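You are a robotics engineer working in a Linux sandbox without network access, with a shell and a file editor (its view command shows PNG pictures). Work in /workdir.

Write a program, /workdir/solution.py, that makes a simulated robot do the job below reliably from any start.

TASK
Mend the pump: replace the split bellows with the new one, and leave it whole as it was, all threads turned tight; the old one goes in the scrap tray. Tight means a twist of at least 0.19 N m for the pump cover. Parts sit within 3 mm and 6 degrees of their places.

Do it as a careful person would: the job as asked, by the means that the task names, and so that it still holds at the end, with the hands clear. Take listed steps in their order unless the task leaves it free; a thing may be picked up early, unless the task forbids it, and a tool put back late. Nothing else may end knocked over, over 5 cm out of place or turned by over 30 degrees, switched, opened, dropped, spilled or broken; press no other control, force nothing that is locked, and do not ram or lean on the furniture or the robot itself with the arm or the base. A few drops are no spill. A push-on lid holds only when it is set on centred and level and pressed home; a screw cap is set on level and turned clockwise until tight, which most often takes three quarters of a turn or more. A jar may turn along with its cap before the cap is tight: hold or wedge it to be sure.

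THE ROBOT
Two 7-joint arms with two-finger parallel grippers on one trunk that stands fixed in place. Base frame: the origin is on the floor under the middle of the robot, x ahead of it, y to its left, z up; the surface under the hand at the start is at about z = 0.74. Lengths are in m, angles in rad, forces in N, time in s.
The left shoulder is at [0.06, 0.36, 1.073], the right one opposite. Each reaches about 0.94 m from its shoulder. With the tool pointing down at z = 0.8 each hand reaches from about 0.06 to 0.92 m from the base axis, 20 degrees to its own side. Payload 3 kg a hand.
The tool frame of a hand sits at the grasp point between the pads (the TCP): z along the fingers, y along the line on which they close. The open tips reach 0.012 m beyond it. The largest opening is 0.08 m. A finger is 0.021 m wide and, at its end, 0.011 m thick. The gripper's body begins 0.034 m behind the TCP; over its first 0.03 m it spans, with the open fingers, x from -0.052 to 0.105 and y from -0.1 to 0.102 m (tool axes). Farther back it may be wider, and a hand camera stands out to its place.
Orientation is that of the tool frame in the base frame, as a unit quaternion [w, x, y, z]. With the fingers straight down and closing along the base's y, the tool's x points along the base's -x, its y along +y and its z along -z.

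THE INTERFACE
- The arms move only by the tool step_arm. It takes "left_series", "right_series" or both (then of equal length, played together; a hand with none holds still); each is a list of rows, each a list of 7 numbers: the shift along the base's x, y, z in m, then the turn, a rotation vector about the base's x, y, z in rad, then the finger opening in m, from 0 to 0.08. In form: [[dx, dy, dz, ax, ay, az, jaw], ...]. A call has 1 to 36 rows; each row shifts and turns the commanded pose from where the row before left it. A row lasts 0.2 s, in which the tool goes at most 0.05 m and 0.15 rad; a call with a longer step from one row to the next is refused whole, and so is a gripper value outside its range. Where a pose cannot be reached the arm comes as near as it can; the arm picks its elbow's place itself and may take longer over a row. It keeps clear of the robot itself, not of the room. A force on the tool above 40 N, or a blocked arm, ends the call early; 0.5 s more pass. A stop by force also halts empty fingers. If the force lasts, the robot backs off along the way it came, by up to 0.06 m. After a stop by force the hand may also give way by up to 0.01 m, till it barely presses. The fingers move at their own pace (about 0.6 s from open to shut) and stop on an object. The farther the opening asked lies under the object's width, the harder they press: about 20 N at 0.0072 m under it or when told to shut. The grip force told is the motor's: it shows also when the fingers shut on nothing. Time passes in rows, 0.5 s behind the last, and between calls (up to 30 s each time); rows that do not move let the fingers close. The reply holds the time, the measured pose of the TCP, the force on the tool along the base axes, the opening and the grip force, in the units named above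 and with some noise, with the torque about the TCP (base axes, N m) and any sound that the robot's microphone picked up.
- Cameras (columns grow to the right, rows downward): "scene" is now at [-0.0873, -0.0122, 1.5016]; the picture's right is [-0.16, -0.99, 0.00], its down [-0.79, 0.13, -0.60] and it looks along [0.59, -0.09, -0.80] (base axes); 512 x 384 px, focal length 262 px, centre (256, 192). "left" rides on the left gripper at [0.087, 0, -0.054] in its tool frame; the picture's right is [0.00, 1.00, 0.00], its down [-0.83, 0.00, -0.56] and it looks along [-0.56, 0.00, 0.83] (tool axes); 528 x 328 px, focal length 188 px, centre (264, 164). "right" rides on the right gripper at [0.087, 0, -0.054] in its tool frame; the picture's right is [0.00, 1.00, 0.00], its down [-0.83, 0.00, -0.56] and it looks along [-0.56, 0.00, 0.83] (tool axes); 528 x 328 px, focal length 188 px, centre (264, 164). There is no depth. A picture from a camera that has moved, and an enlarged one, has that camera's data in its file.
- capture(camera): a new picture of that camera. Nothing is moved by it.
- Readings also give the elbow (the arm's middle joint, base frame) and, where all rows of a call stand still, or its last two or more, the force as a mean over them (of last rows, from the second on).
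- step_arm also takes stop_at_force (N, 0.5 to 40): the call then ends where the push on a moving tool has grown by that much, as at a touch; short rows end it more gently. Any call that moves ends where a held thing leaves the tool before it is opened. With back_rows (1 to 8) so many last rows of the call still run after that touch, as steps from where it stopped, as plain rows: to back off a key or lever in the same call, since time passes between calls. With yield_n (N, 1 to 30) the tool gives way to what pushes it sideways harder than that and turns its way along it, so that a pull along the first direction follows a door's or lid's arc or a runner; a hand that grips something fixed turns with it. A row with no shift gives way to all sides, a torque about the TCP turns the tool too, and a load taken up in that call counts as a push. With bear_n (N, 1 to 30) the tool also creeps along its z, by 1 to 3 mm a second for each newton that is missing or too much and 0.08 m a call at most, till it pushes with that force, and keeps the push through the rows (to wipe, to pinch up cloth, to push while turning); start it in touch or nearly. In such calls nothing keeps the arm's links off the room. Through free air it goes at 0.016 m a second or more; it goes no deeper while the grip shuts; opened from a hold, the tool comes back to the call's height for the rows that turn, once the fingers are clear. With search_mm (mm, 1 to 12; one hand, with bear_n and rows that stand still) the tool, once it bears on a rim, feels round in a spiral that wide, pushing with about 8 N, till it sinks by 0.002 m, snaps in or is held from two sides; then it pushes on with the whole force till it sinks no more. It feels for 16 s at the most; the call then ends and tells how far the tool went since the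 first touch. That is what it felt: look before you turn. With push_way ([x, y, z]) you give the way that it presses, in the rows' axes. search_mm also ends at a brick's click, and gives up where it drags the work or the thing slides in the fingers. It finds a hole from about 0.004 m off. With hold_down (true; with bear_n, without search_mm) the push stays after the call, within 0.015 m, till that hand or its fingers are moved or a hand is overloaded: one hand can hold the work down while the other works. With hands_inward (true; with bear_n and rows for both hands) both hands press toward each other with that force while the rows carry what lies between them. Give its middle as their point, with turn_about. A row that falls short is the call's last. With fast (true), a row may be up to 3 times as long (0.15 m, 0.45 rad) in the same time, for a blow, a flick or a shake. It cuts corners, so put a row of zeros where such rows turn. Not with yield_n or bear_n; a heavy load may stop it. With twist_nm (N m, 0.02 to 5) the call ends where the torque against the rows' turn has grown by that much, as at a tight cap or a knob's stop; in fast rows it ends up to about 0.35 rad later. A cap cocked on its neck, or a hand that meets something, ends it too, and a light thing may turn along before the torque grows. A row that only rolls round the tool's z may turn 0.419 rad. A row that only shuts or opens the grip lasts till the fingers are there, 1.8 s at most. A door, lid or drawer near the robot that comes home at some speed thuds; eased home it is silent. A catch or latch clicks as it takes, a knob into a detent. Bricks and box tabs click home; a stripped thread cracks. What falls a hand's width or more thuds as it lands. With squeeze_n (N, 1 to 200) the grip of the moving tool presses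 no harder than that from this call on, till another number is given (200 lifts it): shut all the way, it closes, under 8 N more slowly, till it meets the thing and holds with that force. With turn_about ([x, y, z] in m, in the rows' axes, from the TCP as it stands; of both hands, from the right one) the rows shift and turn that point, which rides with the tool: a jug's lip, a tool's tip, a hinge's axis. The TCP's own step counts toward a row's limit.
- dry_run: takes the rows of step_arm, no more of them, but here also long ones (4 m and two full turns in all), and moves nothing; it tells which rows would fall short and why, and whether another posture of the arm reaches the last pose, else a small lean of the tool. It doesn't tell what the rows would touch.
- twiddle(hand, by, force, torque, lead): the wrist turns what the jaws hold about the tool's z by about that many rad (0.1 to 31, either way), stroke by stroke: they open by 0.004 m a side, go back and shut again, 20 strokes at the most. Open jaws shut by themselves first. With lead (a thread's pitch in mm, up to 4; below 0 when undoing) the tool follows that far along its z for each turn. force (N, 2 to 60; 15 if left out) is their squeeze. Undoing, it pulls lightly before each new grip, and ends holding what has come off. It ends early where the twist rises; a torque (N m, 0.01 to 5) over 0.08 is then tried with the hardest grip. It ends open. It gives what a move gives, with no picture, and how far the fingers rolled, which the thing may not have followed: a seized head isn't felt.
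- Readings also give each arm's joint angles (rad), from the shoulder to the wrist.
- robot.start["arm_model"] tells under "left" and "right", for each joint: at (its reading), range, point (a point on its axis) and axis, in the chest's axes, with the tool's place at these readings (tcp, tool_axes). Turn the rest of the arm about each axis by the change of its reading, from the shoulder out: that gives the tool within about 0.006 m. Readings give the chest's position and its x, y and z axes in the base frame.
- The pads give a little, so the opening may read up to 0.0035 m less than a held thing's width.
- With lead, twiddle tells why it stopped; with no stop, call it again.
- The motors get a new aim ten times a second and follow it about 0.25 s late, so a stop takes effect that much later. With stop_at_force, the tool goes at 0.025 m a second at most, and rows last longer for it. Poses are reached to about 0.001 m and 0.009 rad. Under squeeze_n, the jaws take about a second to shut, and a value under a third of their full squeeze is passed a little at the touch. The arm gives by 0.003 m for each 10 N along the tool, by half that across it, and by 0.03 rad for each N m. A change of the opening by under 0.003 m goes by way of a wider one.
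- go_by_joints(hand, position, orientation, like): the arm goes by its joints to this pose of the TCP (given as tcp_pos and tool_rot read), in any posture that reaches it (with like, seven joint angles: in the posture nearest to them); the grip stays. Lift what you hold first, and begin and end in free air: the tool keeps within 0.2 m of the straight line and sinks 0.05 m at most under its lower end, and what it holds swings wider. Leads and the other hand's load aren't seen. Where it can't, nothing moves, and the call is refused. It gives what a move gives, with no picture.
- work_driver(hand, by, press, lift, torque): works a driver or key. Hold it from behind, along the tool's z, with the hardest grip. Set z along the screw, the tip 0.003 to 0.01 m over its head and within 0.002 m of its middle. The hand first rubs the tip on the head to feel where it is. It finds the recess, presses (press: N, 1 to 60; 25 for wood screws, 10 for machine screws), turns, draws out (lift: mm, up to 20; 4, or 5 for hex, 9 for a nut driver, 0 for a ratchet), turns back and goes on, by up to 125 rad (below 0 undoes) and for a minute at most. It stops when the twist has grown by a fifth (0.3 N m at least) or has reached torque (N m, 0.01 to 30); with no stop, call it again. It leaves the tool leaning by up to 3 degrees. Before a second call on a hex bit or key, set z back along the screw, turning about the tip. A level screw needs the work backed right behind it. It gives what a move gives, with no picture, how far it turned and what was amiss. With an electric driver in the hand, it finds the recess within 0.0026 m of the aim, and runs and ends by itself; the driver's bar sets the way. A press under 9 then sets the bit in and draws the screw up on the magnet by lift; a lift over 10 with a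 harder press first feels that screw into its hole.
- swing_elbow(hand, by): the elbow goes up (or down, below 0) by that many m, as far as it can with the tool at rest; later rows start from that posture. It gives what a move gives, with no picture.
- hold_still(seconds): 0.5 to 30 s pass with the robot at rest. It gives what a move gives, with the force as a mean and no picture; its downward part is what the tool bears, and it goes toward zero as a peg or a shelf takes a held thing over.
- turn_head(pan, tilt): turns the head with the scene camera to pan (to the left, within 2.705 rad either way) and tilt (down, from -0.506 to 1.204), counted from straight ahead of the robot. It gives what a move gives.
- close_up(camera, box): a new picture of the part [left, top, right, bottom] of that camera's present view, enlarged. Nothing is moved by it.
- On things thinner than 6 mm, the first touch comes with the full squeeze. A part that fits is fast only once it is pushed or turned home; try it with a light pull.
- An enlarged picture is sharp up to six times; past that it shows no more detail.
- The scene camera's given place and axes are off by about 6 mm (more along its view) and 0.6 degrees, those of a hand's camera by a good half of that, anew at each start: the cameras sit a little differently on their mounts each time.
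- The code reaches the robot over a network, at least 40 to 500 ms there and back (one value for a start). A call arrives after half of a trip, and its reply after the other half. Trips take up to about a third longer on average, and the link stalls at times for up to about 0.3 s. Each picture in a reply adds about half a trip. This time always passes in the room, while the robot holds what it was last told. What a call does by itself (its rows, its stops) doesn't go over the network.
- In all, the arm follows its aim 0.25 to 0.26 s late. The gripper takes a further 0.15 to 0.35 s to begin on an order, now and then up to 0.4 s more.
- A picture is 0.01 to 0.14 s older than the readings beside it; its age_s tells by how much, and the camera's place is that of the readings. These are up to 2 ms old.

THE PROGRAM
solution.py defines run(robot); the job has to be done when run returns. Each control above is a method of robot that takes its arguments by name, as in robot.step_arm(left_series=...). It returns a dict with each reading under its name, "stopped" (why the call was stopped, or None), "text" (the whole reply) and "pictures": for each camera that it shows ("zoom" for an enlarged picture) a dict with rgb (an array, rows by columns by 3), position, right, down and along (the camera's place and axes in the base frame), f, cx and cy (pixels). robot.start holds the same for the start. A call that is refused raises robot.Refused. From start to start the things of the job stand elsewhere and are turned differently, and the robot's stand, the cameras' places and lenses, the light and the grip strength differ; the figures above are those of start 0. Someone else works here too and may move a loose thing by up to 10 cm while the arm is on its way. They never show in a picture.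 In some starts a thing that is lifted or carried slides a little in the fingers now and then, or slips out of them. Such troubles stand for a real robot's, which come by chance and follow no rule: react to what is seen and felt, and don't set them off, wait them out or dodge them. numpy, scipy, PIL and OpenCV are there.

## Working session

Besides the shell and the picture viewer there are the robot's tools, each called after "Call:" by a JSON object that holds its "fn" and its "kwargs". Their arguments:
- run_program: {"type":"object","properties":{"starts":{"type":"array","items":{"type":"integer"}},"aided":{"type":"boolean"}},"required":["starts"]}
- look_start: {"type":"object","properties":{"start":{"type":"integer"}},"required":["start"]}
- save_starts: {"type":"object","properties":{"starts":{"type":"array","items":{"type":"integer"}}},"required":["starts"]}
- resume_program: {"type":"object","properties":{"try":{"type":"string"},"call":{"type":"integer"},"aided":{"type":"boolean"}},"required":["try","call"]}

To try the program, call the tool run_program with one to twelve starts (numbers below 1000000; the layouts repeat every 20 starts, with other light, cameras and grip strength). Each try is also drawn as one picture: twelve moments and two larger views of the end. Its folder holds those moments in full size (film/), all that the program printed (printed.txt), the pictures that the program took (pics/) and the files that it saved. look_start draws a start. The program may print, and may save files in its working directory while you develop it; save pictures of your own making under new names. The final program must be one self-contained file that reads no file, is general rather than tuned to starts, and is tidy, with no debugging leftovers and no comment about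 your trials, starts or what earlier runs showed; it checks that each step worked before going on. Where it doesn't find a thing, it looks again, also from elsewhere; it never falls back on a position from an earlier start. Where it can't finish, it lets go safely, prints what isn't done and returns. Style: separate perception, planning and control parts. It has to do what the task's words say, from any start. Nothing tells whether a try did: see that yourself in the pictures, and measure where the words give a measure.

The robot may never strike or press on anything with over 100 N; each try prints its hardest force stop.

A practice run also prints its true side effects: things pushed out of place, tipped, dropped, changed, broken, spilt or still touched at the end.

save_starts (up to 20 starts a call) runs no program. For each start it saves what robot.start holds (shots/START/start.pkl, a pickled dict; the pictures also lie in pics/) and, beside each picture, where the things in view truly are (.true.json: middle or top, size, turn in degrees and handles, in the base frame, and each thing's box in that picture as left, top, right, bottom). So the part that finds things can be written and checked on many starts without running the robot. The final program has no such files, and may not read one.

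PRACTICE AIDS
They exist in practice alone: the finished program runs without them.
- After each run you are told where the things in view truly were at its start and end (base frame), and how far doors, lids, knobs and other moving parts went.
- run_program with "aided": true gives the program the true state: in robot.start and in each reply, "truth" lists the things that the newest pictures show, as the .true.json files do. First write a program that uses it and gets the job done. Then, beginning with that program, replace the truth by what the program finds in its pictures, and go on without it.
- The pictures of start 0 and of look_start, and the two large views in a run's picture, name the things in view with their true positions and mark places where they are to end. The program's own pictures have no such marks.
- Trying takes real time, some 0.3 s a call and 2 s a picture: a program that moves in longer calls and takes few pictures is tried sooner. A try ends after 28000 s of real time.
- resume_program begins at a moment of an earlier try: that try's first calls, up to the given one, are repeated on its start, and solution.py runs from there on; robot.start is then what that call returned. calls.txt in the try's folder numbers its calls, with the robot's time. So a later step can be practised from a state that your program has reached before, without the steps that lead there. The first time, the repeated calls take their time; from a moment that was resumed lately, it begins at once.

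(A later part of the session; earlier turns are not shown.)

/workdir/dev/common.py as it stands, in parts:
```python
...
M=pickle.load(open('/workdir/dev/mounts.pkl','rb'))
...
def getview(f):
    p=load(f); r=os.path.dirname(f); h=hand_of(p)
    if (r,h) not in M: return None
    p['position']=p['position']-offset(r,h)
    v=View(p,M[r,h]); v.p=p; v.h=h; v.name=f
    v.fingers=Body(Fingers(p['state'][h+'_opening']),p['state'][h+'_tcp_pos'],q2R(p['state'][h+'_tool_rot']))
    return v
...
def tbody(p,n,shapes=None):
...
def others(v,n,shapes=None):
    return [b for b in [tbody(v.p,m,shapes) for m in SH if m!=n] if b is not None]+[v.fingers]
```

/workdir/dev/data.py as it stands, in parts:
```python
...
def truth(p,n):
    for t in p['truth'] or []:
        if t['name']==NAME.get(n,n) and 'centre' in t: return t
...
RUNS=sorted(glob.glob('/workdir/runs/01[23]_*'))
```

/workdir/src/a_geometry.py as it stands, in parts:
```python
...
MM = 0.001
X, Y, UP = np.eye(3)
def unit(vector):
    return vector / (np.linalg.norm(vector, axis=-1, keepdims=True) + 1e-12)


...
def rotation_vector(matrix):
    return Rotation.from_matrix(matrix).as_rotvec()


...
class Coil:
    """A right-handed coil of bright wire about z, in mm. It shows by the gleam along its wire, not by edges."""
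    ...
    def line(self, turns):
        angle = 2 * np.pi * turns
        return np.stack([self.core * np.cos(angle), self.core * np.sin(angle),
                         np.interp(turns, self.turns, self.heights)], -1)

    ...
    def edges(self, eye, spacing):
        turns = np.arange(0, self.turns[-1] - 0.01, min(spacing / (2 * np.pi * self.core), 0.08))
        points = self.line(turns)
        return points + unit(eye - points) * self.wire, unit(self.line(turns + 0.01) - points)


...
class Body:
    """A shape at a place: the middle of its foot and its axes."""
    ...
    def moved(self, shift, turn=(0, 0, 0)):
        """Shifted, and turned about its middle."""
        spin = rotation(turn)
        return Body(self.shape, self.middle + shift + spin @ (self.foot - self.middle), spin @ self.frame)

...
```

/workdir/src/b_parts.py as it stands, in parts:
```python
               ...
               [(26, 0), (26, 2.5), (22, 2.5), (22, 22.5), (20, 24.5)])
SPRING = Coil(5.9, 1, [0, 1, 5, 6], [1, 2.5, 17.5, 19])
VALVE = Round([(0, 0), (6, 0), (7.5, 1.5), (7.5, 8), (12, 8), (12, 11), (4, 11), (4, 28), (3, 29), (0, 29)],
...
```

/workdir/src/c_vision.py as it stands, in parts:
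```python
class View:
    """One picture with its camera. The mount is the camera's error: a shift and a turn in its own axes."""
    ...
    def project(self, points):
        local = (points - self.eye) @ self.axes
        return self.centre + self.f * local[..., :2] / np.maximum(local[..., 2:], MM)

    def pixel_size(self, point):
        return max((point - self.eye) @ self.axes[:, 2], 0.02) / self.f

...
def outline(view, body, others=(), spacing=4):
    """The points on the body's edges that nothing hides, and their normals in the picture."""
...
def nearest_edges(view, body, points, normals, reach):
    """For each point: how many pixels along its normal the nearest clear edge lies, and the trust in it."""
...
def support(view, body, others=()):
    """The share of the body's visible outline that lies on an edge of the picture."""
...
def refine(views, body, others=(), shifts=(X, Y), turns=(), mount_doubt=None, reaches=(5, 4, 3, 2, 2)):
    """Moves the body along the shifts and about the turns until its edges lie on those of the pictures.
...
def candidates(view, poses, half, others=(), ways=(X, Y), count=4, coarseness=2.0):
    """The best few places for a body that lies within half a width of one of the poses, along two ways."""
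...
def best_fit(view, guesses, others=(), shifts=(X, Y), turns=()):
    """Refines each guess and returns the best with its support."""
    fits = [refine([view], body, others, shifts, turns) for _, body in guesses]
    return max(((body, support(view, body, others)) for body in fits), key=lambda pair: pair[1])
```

View /workdir/m1.png

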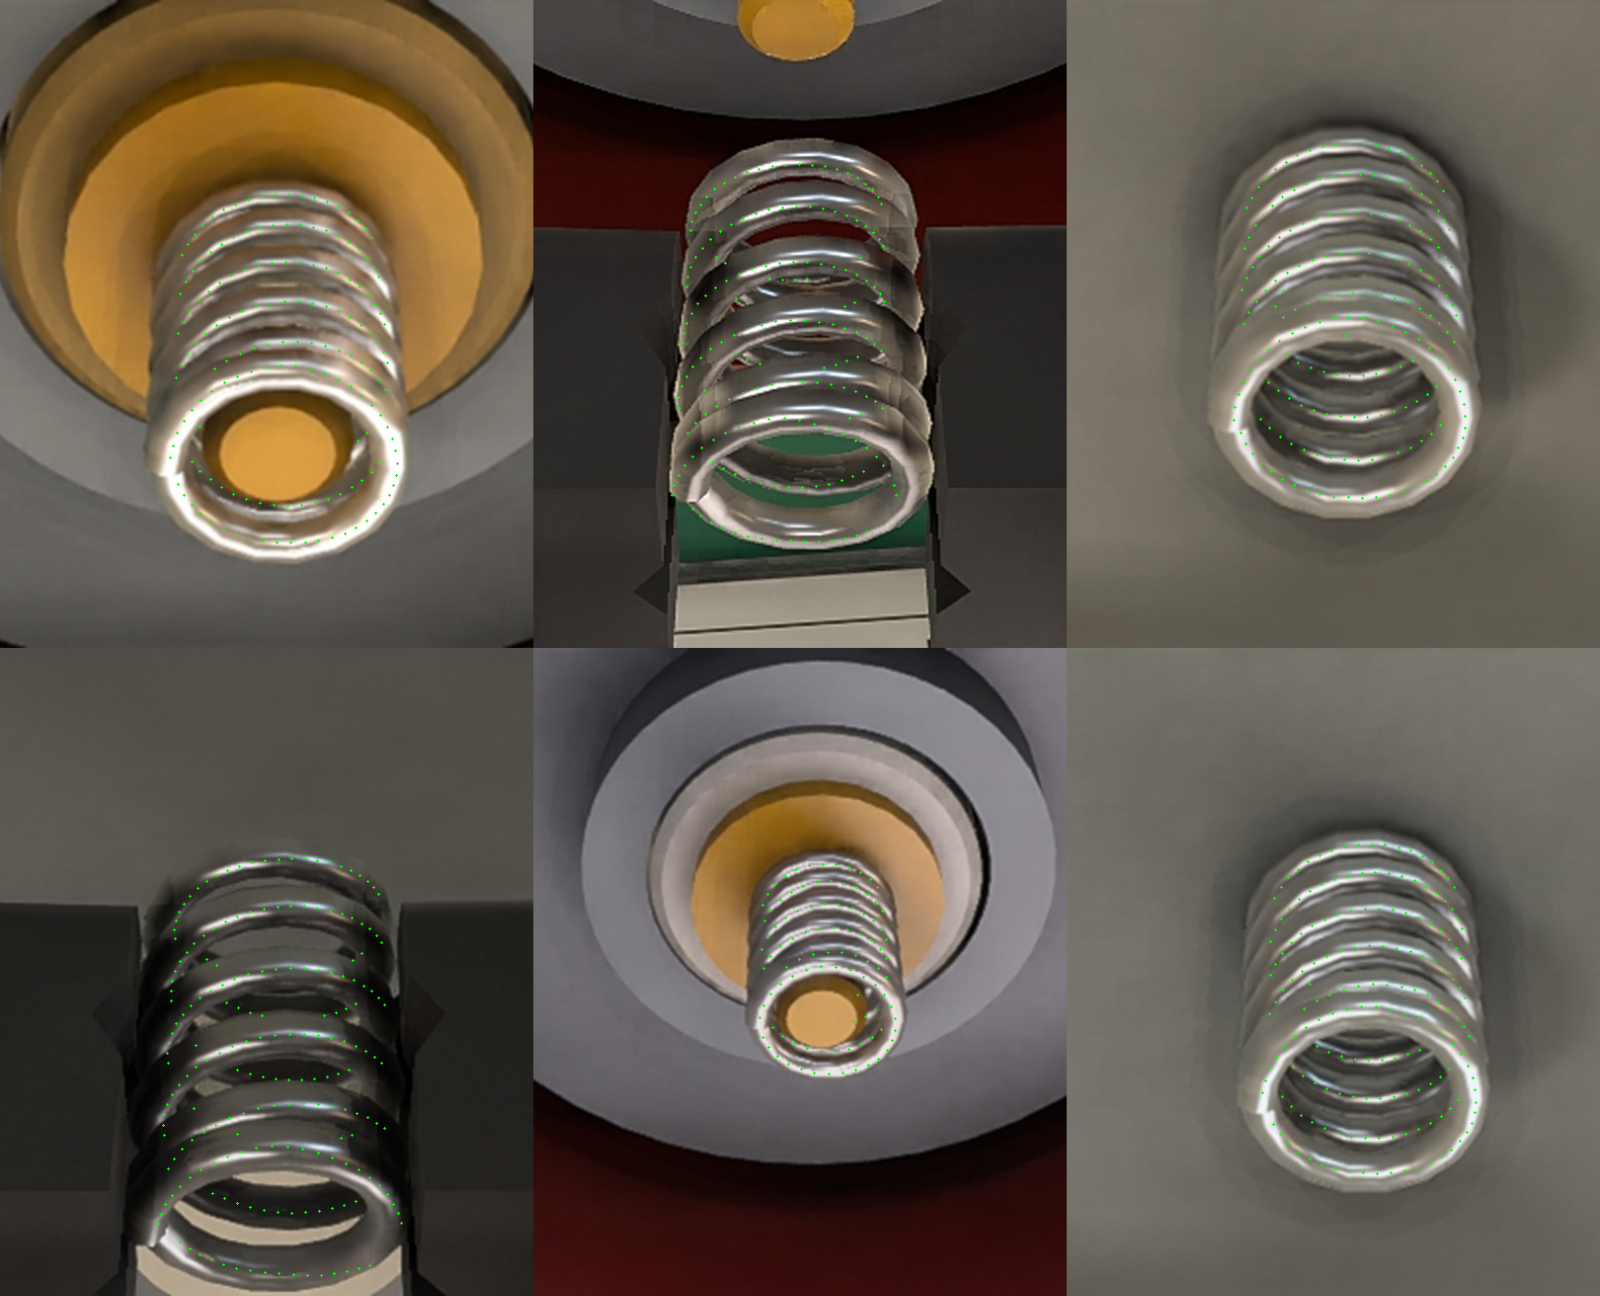

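```bash
cd /workdir; export OMP_NUM_THREADS=1 OPENBLAS_NUM_THREADS=1; python3 - <<'EOF'
s=open('src/a_geometry.py').read()
s=s.replace("return points + unit(eye - points) * self.wire, unit(self.line(turns + 0.01) - points)","return points + unit(unit(eye - points) + UP) * self.wire, unit(self.line(turns + 0.01) - points)")
open('src/a_geometry.py','w').write(s)
s=open('src/b_parts.py').read()
s=s.replace("Coil(5.9, 1, [0, 1, 5, 6], [1, 2.5, 17.5, 19])","Coil(5.9, 1, [0, 0.65, 5.35, 6], [1, 1.1, 18.9, 19])")
open('src/b_parts.py','w').write(s)
EOF
cd dev; cat >> common.py <<'EOF'
def shrink(v,px,point):
    k=v.pixel_size(point)/px
    if k>=1: return v
    p=dict(v.p); H,W=p['rgb'].shape[:2]; p['rgb']=cv2.resize(p['rgb'],None,fx=k,fy=k,interpolation=cv2.INTER_AREA)
    p['f']*=k; p['cx']*=k; p['cy']*=k
    pad=40; p['rgb']=cv2.copyMakeBorder(p['rgb'],pad,pad,pad,pad,cv2.BORDER_REPLICATE); p['cx']+=pad; p['cy']+=pad
    w=View(p,v.mount); w.p=p; w.h=v.h; w.name=v.name; w.fingers=v.fingers; return w
EOF
cat > t_spring2.py <<'EOF'
from common import *
import time
rng=np.random.default_rng(0)
px=float(sys.argv[1])*MM
for mode in ('hover','held'):
  out=[]; t0=time.time(); n='spring'
  for r in RUNS[1:]:
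    for f in sorted(glob.glob(r+'/*_%s.pkl'%n)):
        if ('held' in f)!=(mode=='held'): continue
        v=getview(f); b=tbody(v.p,n)
        if b is None or np.linalg.norm(b.foot-v.eye)>0.25 or 'start6/051' in f: continue
        b=b.moved(UP*M[r,v.h,'z'],[0,0,np.radians(truth(v.p,n)['yaw'])]); oth=others(v,n); v=shrink(v,px,b.middle)
        if mode=='held':
            g=b.moved(rng.uniform(-.006,.006,3)*[1,0.05,1]); oth=[v.fingers]
            fit,s=best_fit(v,candidates(v,[g],0.012,oth,(X,UP),count=6,coarseness=1.5),oth,(X,UP))
            full,s2=best_fit(v,candidates(v,[b.moved(X*rng.uniform(-.001,.001))],0.002,oth,(X,0*Y),coarseness=1.5),oth,(X,))
        else:
            g=b.moved(rng.uniform(-.004,.004,3)*[1,1,0],UP*rng.uniform(0,6))
            fit,s=best_fit(v,candidates(v,[g.moved(0,UP*a) for a in np.arange(8)*np.pi/4],0.008,oth,count=6,coarseness=1.5),oth,turns=(UP,))
            full=refine([v],fit,oth,(X,Y,UP),(X,Y,UP)); s2=support(v,full,oth)
        out.append(np.r_[(fit.middle-b.middle)*1000,s,np.degrees(rotation_vector(fit.frame@b.frame.T)[2]),(full.middle-b.middle)*1000,np.degrees(full.tilt),s2])
        if np.abs(out[-1][:3]).max()>1.5 or s<0.3: print('   ',f[14:],np.round(out[-1],2),truth(v.p,n)['tilt'])
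  o=np.array(out); print(mode,len(o),'t',round((time.time()-t0)/len(o),2),'\n mean',np.round(o.mean(0),2),'\n std ',np.round(o.std(0),2),'\n max ',np.round(np.abs(o).max(0),2),'min sup',round(o[:,3].min(),2))
EOF
python3 t_spring2.py 0.2 > /tmp/a.txt & python3 t_spring2.py 0.3; wait; echo; cat /tmp/a.txt
```

```text
hover 37 t 1.05 
 mean [ 0.27  0.18  0.    0.7  15.89  1.27  0.18 -1.51  1.05  0.71] 
 std  [ 0.42  0.38  0.    0.02 31.85  0.78  0.4   0.86  0.48  0.03] 
 max  [ 1.13  0.87  0.    0.73 70.55  2.73  0.98  3.08  2.62  0.76] min sup 0.65
    012_start16/019_held_spring.pkl [-5.    0.09  3.48  0.32  0.    2.42  0.    0.    0.    0.27] 0
    012_start16/020_held_spring.pkl [-1.54 -0.22  0.76  0.4   0.   -0.07  0.    0.    0.    0.39] 0
    012_start16/052_held_spring.pkl [-7.62 -0.04  1.21  0.31  0.    1.51  0.    0.    0.    0.29] 0
    013_start0/016_held_spring.pkl [-2.55  0.01  1.07  0.45  0.   -0.85  0.    0.    0.    0.46] 0
    013_start0/017_held_spring.pkl [ 2.87 -0.19 -2.66  0.37  0.   -0.67  0.    0.    0.    0.38] 0
    013_start0/046_held_spring.pkl [ 2.23  0.28 -1.97  0.4   0.    1.64  0.    0.    0.    0.33] 0
    013_start0/047_held_spring.pkl [-1.62 -0.15  1.33  0.48  0.   -0.04  0.    0.    0.    0.48] 0
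    013_start13/016_held_spring.pkl [-1.78 -0.2   0.96  0.47  0.   -0.08  0.    0.    0.    0.46] 1
    013_start13/017_held_spring.pkl [13.25  0.05 -6.75  0.38  0.    0.51  0.    0.    0.    0.31] 1
    013_start13/051_held_spring.pkl [13.73 -0.25 -6.88  0.4   0.    2.17  0.    0.    0.    0.33] 0
    013_start15/016_held_spring.pkl [ 2.82 -0.19 -1.39  0.54  0.    0.93  0.    0.    0.    0.54] 0
    013_start15/046_held_spring.pkl [15.57  0.15 -7.36  0.37  0.    1.17  0.    0.    0.    0.31] 0
    013_start15/047_held_spring.pkl [ 3.09  0.14 -2.22  0.49  0.   -0.25  0.    0.    0.    0.42] 0
    013_start17/016_held_spring.pkl [ 3.07 -0.02 -1.98  0.48  0.    0.12  0.    0.    0.    0.46] 0
    013_start17/017_held_spring.pkl [ 8.41 -0.22 -6.95  0.38  0.    1.14  0.    0.    0.    0.3 ] 0
    013_start17/046_held_spring.pkl [16.02  0.08 -8.17  0.4   0.    0.32  0.    0.    0.    0.35] 0
    013_start17/047_held_spring.pkl [-2.54 -0.11  0.91  0.47  0.   -0.3   0.    0.    0.    0.43] 0
    013_start3/016_held_spring.pkl [ 3.56  0.17 -1.53  0.56  0.    1.36  0.    0.    0.    0.5 ] 0
    013_start3/051_held_spring.pkl [ 3.05  0.28 -1.27  0.35  0.    1.45  0.    0.    0.    0.31] 0
    013_start3/052_held_spring.pkl [ 3.09  0.06 -1.21  0.53  0.    1.38  0.    0.    0.    0.5 ] 0
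    013_start4/016_held_spring.pkl [ 2.07  0.2  -2.24  0.52  0.   -0.61  0.    0.    0.    0.48] 0
    013_start4/017_held_spring.pkl [ 2.3   0.17 -2.28  0.41  0.   -0.58  0.    0.    0.    0.41] 0
    013_start4/051_held_spring.pkl [14.39 -0.25 -8.2   0.39  0.   -1.06  0.    0.    0.    0.36] 0
    013_start4/052_held_spring.pkl [ 2.05 -0.11 -0.66  0.46  0.    0.58  0.    0.    0.    0.44] 0
    013_start6/016_held_spring.pkl [ 1.88 -0.05 -0.37  0.58  0.    1.32  0.    0.    0.    0.56] 0
    013_start6/017_held_spring.pkl [ 3.01 -0.3  -1.7   0.37  0.    0.61  0.    0.    0.    0.37] 0
    013_start6/054_held_spring.pkl [ 1.76  0.12 -1.14  0.4   0.    0.13  0.    0.    0.    0.35] 0
    013_start6/055_held_spring.pkl [ 3.11 -0.05 -1.76  0.59  0.    0.61  0.    0.    0.    0.53] 0
    013_start8/016_held_spring.pkl [ 3.91  0.15 -2.06  0.52  0.    0.83  0.    0.    0.    0.46] 0
    013_start8/017_held_spring.pkl [-3.44  0.12  6.68  0.39  0.    0.54  0.    0.    0.    0.37] 0
    013_start8/046_held_spring.pkl [15.3  -0.24 -7.82  0.41  0.    1.08  0.    0.    0.    0.34] 0
    013_start8/047_held_spring.pkl [ 3.66 -0.04 -1.75  0.53  0.    1.38  0.    0.    0.    0.5 ] 0
held 37 t 0.74 
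 mean [ 3.27 -0.   -1.75  0.44  0.    0.55  0.    0.    0.    0.41] 
 std  [5.79 0.17 3.27 0.07 0.   0.83 0.   0.   0.   0.08] 
 max  [16.02  0.3   8.2   0.59  0.    2.42  0.    0.    0.    0.56] min sup 0.31

hover 37 t 1.82 
 mean [ 0.28  0.17  0.    0.63 19.81  1.34  0.17 -1.61  1.27  0.65] 
 std  [ 0.42  0.39  0.    0.02 46.94  1.06  0.42  1.35  0.61  0.04] 
 max  [  1.13   0.89   0.     0.68 101.91   3.14   1.05   4.41   3.18   0.72] min sup 0.59
    012_start16/018_held_spring.pkl [ 1.52  0.2  -1.04  0.43  0.    0.15  0.    0.    0.    0.38] 0
    012_start16/019_held_spring.pkl [ 4.81  0.09 -1.59  0.26  0.    2.52  0.    0.    0.    0.22] 0
    012_start16/020_held_spring.pkl [-2.39 -0.22  1.29  0.33  0.   -0.07  0.    0.    0.    0.29] 0
    012_start16/052_held_spring.pkl [10.33 -0.04 -6.62  0.3   0.    1.58  0.    0.    0.    0.23] 0
    012_start16/053_held_spring.pkl [ 2.6  -0.11 -1.15  0.35  0.    0.81  0.    0.    0.    0.36] 0
    013_start0/016_held_spring.pkl [ 17.44   0.01 -10.59   0.39   0.    -0.83   0.     0.     0.     0.35] 0
    013_start0/017_held_spring.pkl [ 3.08 -0.19 -2.82  0.32  0.   -0.68  0.    0.    0.    0.3 ] 0
    013_start0/046_held_spring.pkl [ 3.03  0.28 -2.59  0.34  0.    1.7   0.    0.    0.    0.26] 0
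    013_start0/047_held_spring.pkl [-4.69 -0.15  3.59  0.38  0.   -0.16  0.    0.    0.    0.34] 0
    013_start13/016_held_spring.pkl [-1.97 -0.2   0.96  0.37  0.    0.17  0.    0.    0.    0.31] 1
    013_start13/017_held_spring.pkl [13.16  0.05 -6.76  0.31  0.   -1.09  0.    0.    0.    0.23] 1
    013_start13/051_held_spring.pkl [13.17 -0.25 -6.55  0.34  0.    2.24  0.    0.    0.    0.27] 0
    013_start13/052_held_spring.pkl [ 3.49  0.16 -1.69  0.34  0.    0.57  0.    0.    0.    0.35] 0
    013_start15/016_held_spring.pkl [ 3.57 -0.19 -1.81  0.46  0.    1.01  0.    0.    0.    0.45] 0
    013_start15/017_held_spring.pkl [12.4   0.06 -6.51  0.31  0.   -0.46  0.    0.    0.    0.29] 0
    013_start15/046_held_spring.pkl [14.98  0.15 -7.05  0.32  0.    2.41  0.    0.    0.    0.26] 0
    013_start15/047_held_spring.pkl [ 3.58  0.14 -2.51  0.41  0.   -0.11  0.    0.    0.    0.32] 0
    013_start17/016_held_spring.pkl [ 3.25 -0.02 -2.14  0.38  0.    0.47  0.    0.    0.    0.34] 0
    013_start17/017_held_spring.pkl [12.61 -0.22 -6.18  0.3   0.   -0.12  0.    0.    0.    0.23] 0
    013_start17/046_held_spring.pkl [16.02  0.08 -8.17  0.35  0.    0.29  0.    0.    0.    0.27] 0
    013_start17/047_held_spring.pkl [-2.33 -0.11  0.61  0.4   0.   -1.45  0.    0.    0.    0.38] 0
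    013_start3/016_held_spring.pkl [ 3.67  0.17 -1.61  0.46  0.    1.36  0.    0.    0.    0.39] 0
    013_start3/051_held_spring.pkl [ 2.85  0.28 -1.14  0.28  0.    1.36  0.    0.    0.    0.24] 0
    013_start3/052_held_spring.pkl [ 3.27  0.06 -1.32  0.46  0.    1.4   0.    0.    0.    0.41] 0
    013_start4/016_held_spring.pkl [ 2.26  0.2  -2.42  0.45  0.   -0.78  0.    0.    0.    0.39] 0
    013_start4/017_held_spring.pkl [ 2.84  0.17 -2.71  0.35  0.   -0.59  0.    0.    0.    0.32] 0
    013_start4/051_held_spring.pkl [13.97 -0.25 -7.96  0.32  0.    0.14  0.    0.    0.    0.25] 0
    013_start4/052_held_spring.pkl [ 4.54 -0.11 -2.18  0.39  0.    1.48  0.    0.    0.    0.37] 0
    013_start6/016_held_spring.pkl [ 2.   -0.05 -0.46  0.49  0.    1.34  0.    0.    0.    0.47] 0
    013_start6/017_held_spring.pkl [ 9.85 -0.3  -5.87  0.31  0.    0.44  0.    0.    0.    0.29] 0
    013_start6/054_held_spring.pkl [ 2.45  0.12 -1.57  0.33  0.    0.18  0.    0.    0.    0.28] 0
    013_start6/055_held_spring.pkl [ 3.62 -0.05 -2.1   0.52  0.    0.67  0.    0.    0.    0.47] 0
    013_start8/016_held_spring.pkl [ 5.05  0.15 -2.72  0.43  0.    0.86  0.    0.    0.    0.35] 0
    013_start8/017_held_spring.pkl [-3.51  0.12  6.74  0.32  0.    0.48  0.    0.    0.    0.3 ] 0
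    013_start8/046_held_spring.pkl [15.62 -0.24 -8.05  0.35  0.    1.06  0.    0.    0.    0.25] 0
    013_start8/047_held_spring.pkl [ 4.68 -0.04 -2.38  0.44  0.    1.44  0.    0.    0.    0.38] 0
held 37 t 1.17 
 mean [ 5.42 -0.   -2.83  0.37  0.    0.55  0.    0.    0.    0.32] 
 std  [5.89 0.17 3.49 0.06 0.   0.96 0.   0.   0.   0.07] 
 max  [17.44  0.3  10.59  0.52  0.    2.52  0.    0.    0.    0.47] min sup 0.26
```

```bash
cd /workdir/dev; export OMP_NUM_THREADS=1 OPENBLAS_NUM_THREADS=1; cat > t_spring3.py <<'EOF'
from common import *
import time
class Coil2(Coil):
    def edges(self, eye, spacing):
        turns = np.arange(0, self.turns[-1] - 0.01, min(spacing / (2 * np.pi * self.core), 0.08))
        p = self.line(turns); t=unit(self.line(turns + 0.01) - p); s=unit(np.cross(t,eye-p))*self.wire
        return np.vstack([p+s,p-s]),np.vstack([t,t])
rng=np.random.default_rng(0)
px=float(sys.argv[1])*MM
items=[]
for r in RUNS[1:]:
    for f in sorted(glob.glob(r+'/*held_spring.pkl')):
        v=getview(f); b=tbody(v.p,'spring')
        if b is None or 'start6/051' in f: continue
        b=b.moved(UP*M[r,v.h,'z'],[0,0,np.radians(truth(v.p,'spring')['yaw'])]); items.append((shrink(v,px,b.middle),b))
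def mk(core,w,a,h0):
    S=Coil2(core,w,[0,a,6-a,6],[w,w+h0,20-w-h0,20-w]); S.gleam=0; return S
def ev(S,items):
    o=[]
    for v,b in items:
        g=Body(S,b.foot,b.frame); 
        fit,s=best_fit(v,candidates(v,[g],0.001,[v.fingers],(X,UP),count=1,coarseness=1.3),[v.fingers],(X,Y,UP)); o.append(np.r_[(fit.middle-g.middle)*1000,s])
    return np.array(o)
x=np.array([5.9,1.0,0.65,0.1]); best=ev(mk(*x),items[::3])[:,3].mean()
for rep in range(2):
  for k,st in enumerate([0.1,0.08,0.1,0.25]):
    for sg in (1,-1):
        while True:
            y=x.copy(); y[k]+=sg*st; s=ev(mk(*y),items[::3])[:,3].mean()
            if s>best: best,x=s,y
            else: break
    print(x,best)
S=mk(*x); o=ev(S,items); print(o.mean(0),o.std(0))
out=[]
for v,b in items:
    b=Body(S,b.foot,b.frame); g=b.moved(rng.uniform(-.006,.006,3)*[1,0.05,1]); oth=[v.fingers]
    fit,s=best_fit(v,candidates(v,[g],0.012,oth,(X,UP),count=6,coarseness=1.5),oth,(X,Y,UP))
    out.append(np.r_[(fit.middle-b.middle)*1000,s])
print(np.round(out,1).T)
EOF
python3 t_spring3.py 0.13 > /tmp/a.txt & python3 t_spring3.py 0.2; wait; echo; cat /tmp/a.txt
```

```text
[6.1  1.   0.65 0.1 ] 0.4700052512018687
[6.1  1.08 0.65 0.1 ] 0.48796552303889607
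[6.1  1.08 0.65 0.1 ] 0.48796552303889607
[6.1  1.08 0.65 0.1 ] 0.48796552303889607
[6.1  1.08 0.65 0.1 ] 0.48796552303889607
[6.1  1.08 0.65 0.1 ] 0.48796552303889607
[6.1  1.08 0.65 0.1 ] 0.48796552303889607
[6.1  1.08 0.65 0.1 ] 0.48796552303889607
[ 2.87077263 -0.02740056 -2.01497853  0.46963351] [1.95105575 0.2720358  1.13614141 0.05444307]
[[  3.8   4.5   4.6  15.2   4.    3.4   4.4   4.2   6.8   4.8   3.7  15.4   4.9   3.8  15.1  15.8   4.    4.2   7.1   4.    3.8   4.4   4.9   4.5   4.2   6.6  16.7  16.3   4.8   7.1  15.9   5.6
    4.4   5.3  16.4   2.8   5. ]
 [ -0.2   0.6   0.3   0.6   0.    0.1  -0.4  -0.   -0.5   0.    0.4   0.4   0.3  -0.2  -0.3   0.1   0.3   0.2  -0.1   0.2   0.5   0.3  -0.1   0.2   0.   -0.5  -0.3   0.3   0.   -0.4  -0.1  -0.
   -0.3   0.1  -0.7  -0.1  -0.2]
 [ -3.   -2.5  -2.8  -8.6  -2.6  -2.8  -3.1  -2.8  -4.9  -3.3  -2.4  -9.1  -3.   -2.4  -9.2  -8.7  -3.2  -3.1  -4.   -2.3  -3.1  -2.3  -2.7  -1.9  -2.2  -5.3 -10.7 -10.6  -2.9  -4.7  -8.8  -3.4
   -3.   -3.3  -9.8  -1.5  -3. ]
 [  0.5   0.4   0.5   0.4   0.5   0.5   0.4   0.4   0.5   0.5   0.5   0.5   0.5   0.5   0.5   0.5   0.5   0.5   0.4   0.5   0.5   0.5   0.4   0.4   0.5   0.5   0.5   0.5   0.5   0.5   0.5   0.5
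    0.6   0.6   0.5   0.4   0.6]]

[6.   1.   0.65 0.1 ] 0.45719945517588223
[6.   1.   0.65 0.1 ] 0.45719945517588223
[6.   1.   0.65 0.1 ] 0.45719945517588223
[6.   1.   0.65 0.6 ] 0.4690900684647606
[5.9  1.   0.65 0.6 ] 0.4754162850169611
[5.9  1.   0.65 0.6 ] 0.4754162850169611
[5.9  1.   0.75 0.6 ] 0.5000100413783138
[5.9  1.   0.75 0.85] 0.5092950238792189
[ 0.65714144  0.06353397 -0.2697892   0.49632595] [0.56711409 0.29412479 0.30966802 0.04970069]
[[ 0.2  0.8  0.5 -0.2  0.3  0.   0.4  0.4  0.6  1.1  4.5  1.   1.5  0.2  0.4 -4.5  0.3  0.6 -3.9  0.8  0.2  0.9  0.7  1.2  0.6  0.2 12.3  0.5  0.6  0.4  1.   1.3  3.6  1.7  1.1 12.2  1.3]
 [-0.1  0.5  0.3  0.4  0.1  0.2 -0.5 -0.  -0.4  0.1  0.   0.1  0.4 -0.  -0.2  0.   0.4  0.2  0.4  0.   0.4  0.3 -0.2  0.2  0.1 -0.1 -0.3 -0.1 -0.  -0.5 -0.3 -0.   0.   0.2 -0.3  0.  -0. ]
 [-0.6 -0.2 -0.1 -0.1 -0.2 -0.4 -0.3 -0.2 -0.1 -0.7 -2.6 -0.4 -0.5  0.1 -0.3  2.7 -0.7 -0.5  2.7 -0.2 -0.7  0.2  0.2  0.3  0.3  1.9 -7.6 -0.9  0.1  0.4 -0.2 -0.5 -2.8 -0.6 -0.1 -6.7 -0.2]
 [ 0.5  0.5  0.5  0.4  0.5  0.6  0.5  0.5  0.6  0.5  0.3  0.5  0.6  0.6  0.5  0.4  0.5  0.6  0.4  0.5  0.5  0.5  0.5  0.5  0.5  0.4  0.4  0.5  0.6  0.5  0.5  0.5  0.4  0.6  0.5  0.4  0.6]]
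```

```bash
cd /workdir/dev; export OMP_NUM_THREADS=1 OPENBLAS_NUM_THREADS=1; cat > t_spring4.py <<'EOF'
from common import *
import time
exec(open('t_spring3.py').read().split("rng=")[0].split("import time")[1])
px=0.11*MM
items=[]
for r in RUNS[1:]:
    for f in sorted(glob.glob(r+'/*_spring.pkl')):
        v=getview(f); b=tbody(v.p,'spring')
        if b is None or 'start6/051' in f or np.linalg.norm(b.foot-v.eye)>0.25 or 'in_' in f: continue
        b=b.moved(UP*M[r,v.h,'z'],[0,0,np.radians(truth(v.p,'spring')['yaw'])]); 
        if ('held' in f)==(sys.argv[1]=='held'): items.append([shrink(v,px,b.middle),b,others(v,'spring')])
K=np.arange(0,6.01,0.25)
S=Coil2(5.9,1.0,K,np.interp(K,[0,.75,5.25,6],[1,1.85,18.15,19])); S.gleam=0
for i in items:
    g=Body(S,i[1].foot,i[1].frame); i.append(g); i[1]=best_fit(i[0],candidates(i[0],[g],0.0012,i[2],count=2,coarseness=1.3),i[2])[0]
for it,reach in enumerate([5,4,4,3,3,2]):
    J=[];O=[];W=[]
    for i in items:
        v,b,oth,_=i
        i[1]=b=refine([v],b,oth,reaches=(reach,))
        pts,nr=outline(v,b,oth); o,w=nearest_edges(v,b,pts,nr,reach)
        loc=(pts-b.foot)@b.frame
        T=np.linspace(0,6,1200); L=S.line(T); k=np.argmin(((loc[:,None]-L)**2).sum(2),1); t=T[k]; c=b.foot+L[k]@b.frame.T
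        base=v.project(pts); D=lambda e:((v.project(pts+1e-5*e)-base)*nr).sum(1)*100
        hat=lambda t:np.maximum(0,1-np.abs(t[:,None]-K)/0.25)
        J.append(np.column_stack([D(unit((c-b.foot)*[1,1,0])),D(unit(pts-c)),D(UP)[:,None]*hat(t)])); O.append(o); W.append(w)
    J=np.vstack(J);O=np.concatenate(O);W=np.concatenate(W); x=np.zeros(J.shape[1])
    for _ in range(8):
        w=W/(1+((O-J@x)/(0.3*reach))**2); x=np.linalg.solve((J.T*w)@J+np.eye(len(x))*1000,(J.T*w)@O)
    S.core+=x[0]*MM; S.wire+=x[1]*MM; S.heights+=x[2:]*MM
    print(round(S.core*1000,2),round(S.wire*1000,2),np.round(S.heights*1000,1),W.mean())
d=np.array([np.r_[(i[1].foot-i[3].foot)*1000,support(*i[:3])] for i in items]); print(d.mean(0),d.std(0))
EOF
python3 t_spring4.py held > /tmp/a.txt & python3 t_spring4.py hover; wait; echo; cat /tmp/a.txt
```

```text
5.86 1.01 [ 1.   1.3  1.7  2.2  2.9  3.9  4.5  5.3  6.3  7.4  8.2  9.1  9.9 10.8 11.9 12.7 13.6 14.4 15.5 16.3 17.4 18.  18.2 18.7 19. ] 0.8229317790154683
5.86 1.02 [ 1.   1.3  1.8  2.3  2.9  4.   4.5  5.3  6.2  7.4  8.3  9.1  9.9 10.8 12.  12.7 13.7 14.4 15.6 16.3 17.5 18.  18.2 18.7 19. ] 0.8070791185541653
5.86 1.03 [ 1.   1.3  1.8  2.3  2.9  4.   4.4  5.3  6.1  7.5  8.3  9.1  9.9 10.8 12.  12.7 13.7 14.4 15.6 16.3 17.5 18.  18.2 18.7 18.9] 0.8074656147594816
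5.86 1.03 [ 1.   1.3  1.8  2.3  2.9  4.   4.4  5.3  6.1  7.5  8.3  9.1  9.8 10.7 12.  12.8 13.7 14.3 15.7 16.4 17.6 18.  18.2 18.7 18.9] 0.7879215705746814
5.86 1.03 [ 1.   1.3  1.9  2.3  2.9  4.   4.4  5.3  6.1  7.5  8.3  9.1  9.8 10.7 12.1 12.8 13.7 14.3 15.8 16.4 17.6 17.9 18.2 18.7 18.9] 0.7862824904795302
5.86 1.03 [ 1.   1.3  1.9  2.3  2.9  4.   4.4  5.3  6.1  7.5  8.3  9.1  9.8 10.7 12.1 12.8 13.7 14.3 15.8 16.5 17.6 17.9 18.3 18.7 18.9] 0.7516403407470542
[ 0.2632018  -0.05201502  0.          0.60632049] [0.4196889  0.375298   0.         0.05902323]

5.9 1.01 [ 1.   1.2  1.6  2.   2.6  3.6  4.5  5.4  6.3  7.3  8.2  9.1 10.1 10.9 12.  12.8 13.8 14.7 15.6 16.4 17.5 18.  18.3 18.7 19.1] 0.7824663625380364
5.89 1.03 [ 1.1  1.1  1.6  2.1  2.5  3.6  4.4  5.3  6.2  7.3  8.2  9.  10.2 10.8 12.  12.9 13.8 14.8 15.6 16.6 17.6 18.  18.3 18.7 19.1] 0.7702426992867745
5.89 1.03 [ 1.1  1.1  1.6  2.1  2.4  3.6  4.4  5.3  6.2  7.3  8.2  9.  10.2 10.8 12.  12.9 13.8 14.8 15.7 16.6 17.6 18.  18.3 18.7 19.1] 0.7706817647307608
5.89 1.03 [ 1.2  1.1  1.6  2.1  2.4  3.6  4.4  5.3  6.2  7.3  8.2  9.  10.2 10.9 12.  12.9 13.8 14.8 15.7 16.7 17.6 18.  18.3 18.6 19.1] 0.7506348694933356
5.89 1.03 [ 1.2  1.1  1.6  2.1  2.4  3.6  4.4  5.3  6.2  7.3  8.2  9.  10.2 10.9 12.  12.9 13.8 14.8 15.7 16.7 17.6 18.  18.3 18.6 19.1] 0.7504933242703609
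5.89 1.04 [ 1.2  1.1  1.6  2.1  2.4  3.6  4.4  5.3  6.2  7.3  8.2  9.  10.2 10.9 12.  12.9 13.8 14.7 15.7 16.6 17.6 18.  18.3 18.6 19.1] 0.7206316627162764
[0.4077965  0.07228917 0.         0.60436057] [0.60701264 0.36415483 0.         0.03481199]
```

```bash
cd /workdir/dev; export OMP_NUM_THREADS=1 OPENBLAS_NUM_THREADS=1; python3 - <<'EOF'
s=open('t_spring2.py').read()
s=s.replace("rng=np","exec(open('t_spring3.py').read().split('rng=')[0].split('import time')[1]); S=Coil2(5.88,1.02,[0,1,5,6],[1,2.55,17.5,19]); S.gleam=0\nrng=np")
s=s.replace("oth=others(v,n);","b=Body(S,b.foot,b.frame); oth=others(v,n);").replace("count=6,coarseness=1.5),oth,(X,UP))","count=10,coarseness=1.4),oth,(X,Y,UP))").replace("np.arange(8)*np.pi/4],0.008,oth,count=6","np.arange(8)*np.pi/4],0.006,oth,count=8")
open('t_spring5.py','w').write(s)
EOF
python3 t_spring5.py 0.1 > /tmp/a.txt & python3 t_spring5.py 0.15; wait; echo; cat /tmp/a.txt
```

```text
hover 37 t 4.72 
 mean [ 0.2  -0.05  0.    0.55 17.54  0.95 -0.05 -1.03  0.71  0.57] 
 std  [ 0.49  0.38  0.    0.04 81.64  0.47  0.39  0.78  0.7   0.04] 
 max  [  1.45   0.91   0.     0.64 179.76   1.87   0.91   2.81   3.48   0.64] min sup 0.45
    013_start17/017_held_spring.pkl [-4.    0.44  3.05  0.41  0.    1.3   0.    0.    0.    0.4 ] 0
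    013_start4/016_held_spring.pkl [ 9.87  0.06 -5.99  0.42  0.   -1.14  0.    0.    0.    0.39] 0
    013_start4/017_held_spring.pkl [ 18.95   0.53 -12.37   0.42   0.    -1.29   0.     0.     0.     0.36] 0
held 37 t 4.92 
 mean [0.44 0.12 0.03 0.58 0.   0.29 0.   0.   0.   0.49] 
 std  [3.58 0.31 2.38 0.06 0.   0.73 0.   0.   0.   0.07] 
 max  [18.95  0.84 12.37  0.65  0.    1.72  0.    0.    0.    0.62] min sup 0.41

    013_start6/015_find_spring.pkl [ 1.97 -0.35  0.    0.47 -2.92  1.81 -0.34  0.19  0.42  0.48] 0
hover 37 t 7.44 
 mean [ 0.32 -0.04  0.    0.57 28.73  0.77 -0.03 -0.63  0.56  0.59] 
 std  [ 0.56  0.38  0.    0.04 54.42  0.44  0.38  0.72  0.64  0.04] 
 max  [  1.97   0.9    0.     0.64 172.49   1.85   0.89   2.78   3.48   0.64] min sup 0.47
    012_start16/020_held_spring.pkl [ 7.26 -0.3  -5.71  0.35  0.    0.31  0.    0.    0.    0.39] 0
    013_start17/017_held_spring.pkl [-4.42  0.27  3.41  0.39  0.    1.24  0.    0.    0.    0.35] 0
    013_start4/016_held_spring.pkl [-4.21  0.38  4.86  0.36  0.   -1.02  0.    0.    0.    0.36] 0
    013_start4/017_held_spring.pkl [ 18.45   0.49 -12.04   0.4    0.    -1.17   0.     0.     0.     0.35] 0
held 37 t 6.33 
 mean [0.28 0.09 0.14 0.58 0.   0.23 0.   0.   0.   0.47] 
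 std  [3.43 0.3  2.44 0.08 0.   0.76 0.   0.   0.   0.09] 
 max  [18.45  0.63 12.04  0.68  0.    1.76  0.    0.    0.    0.64] min sup 0.35
```

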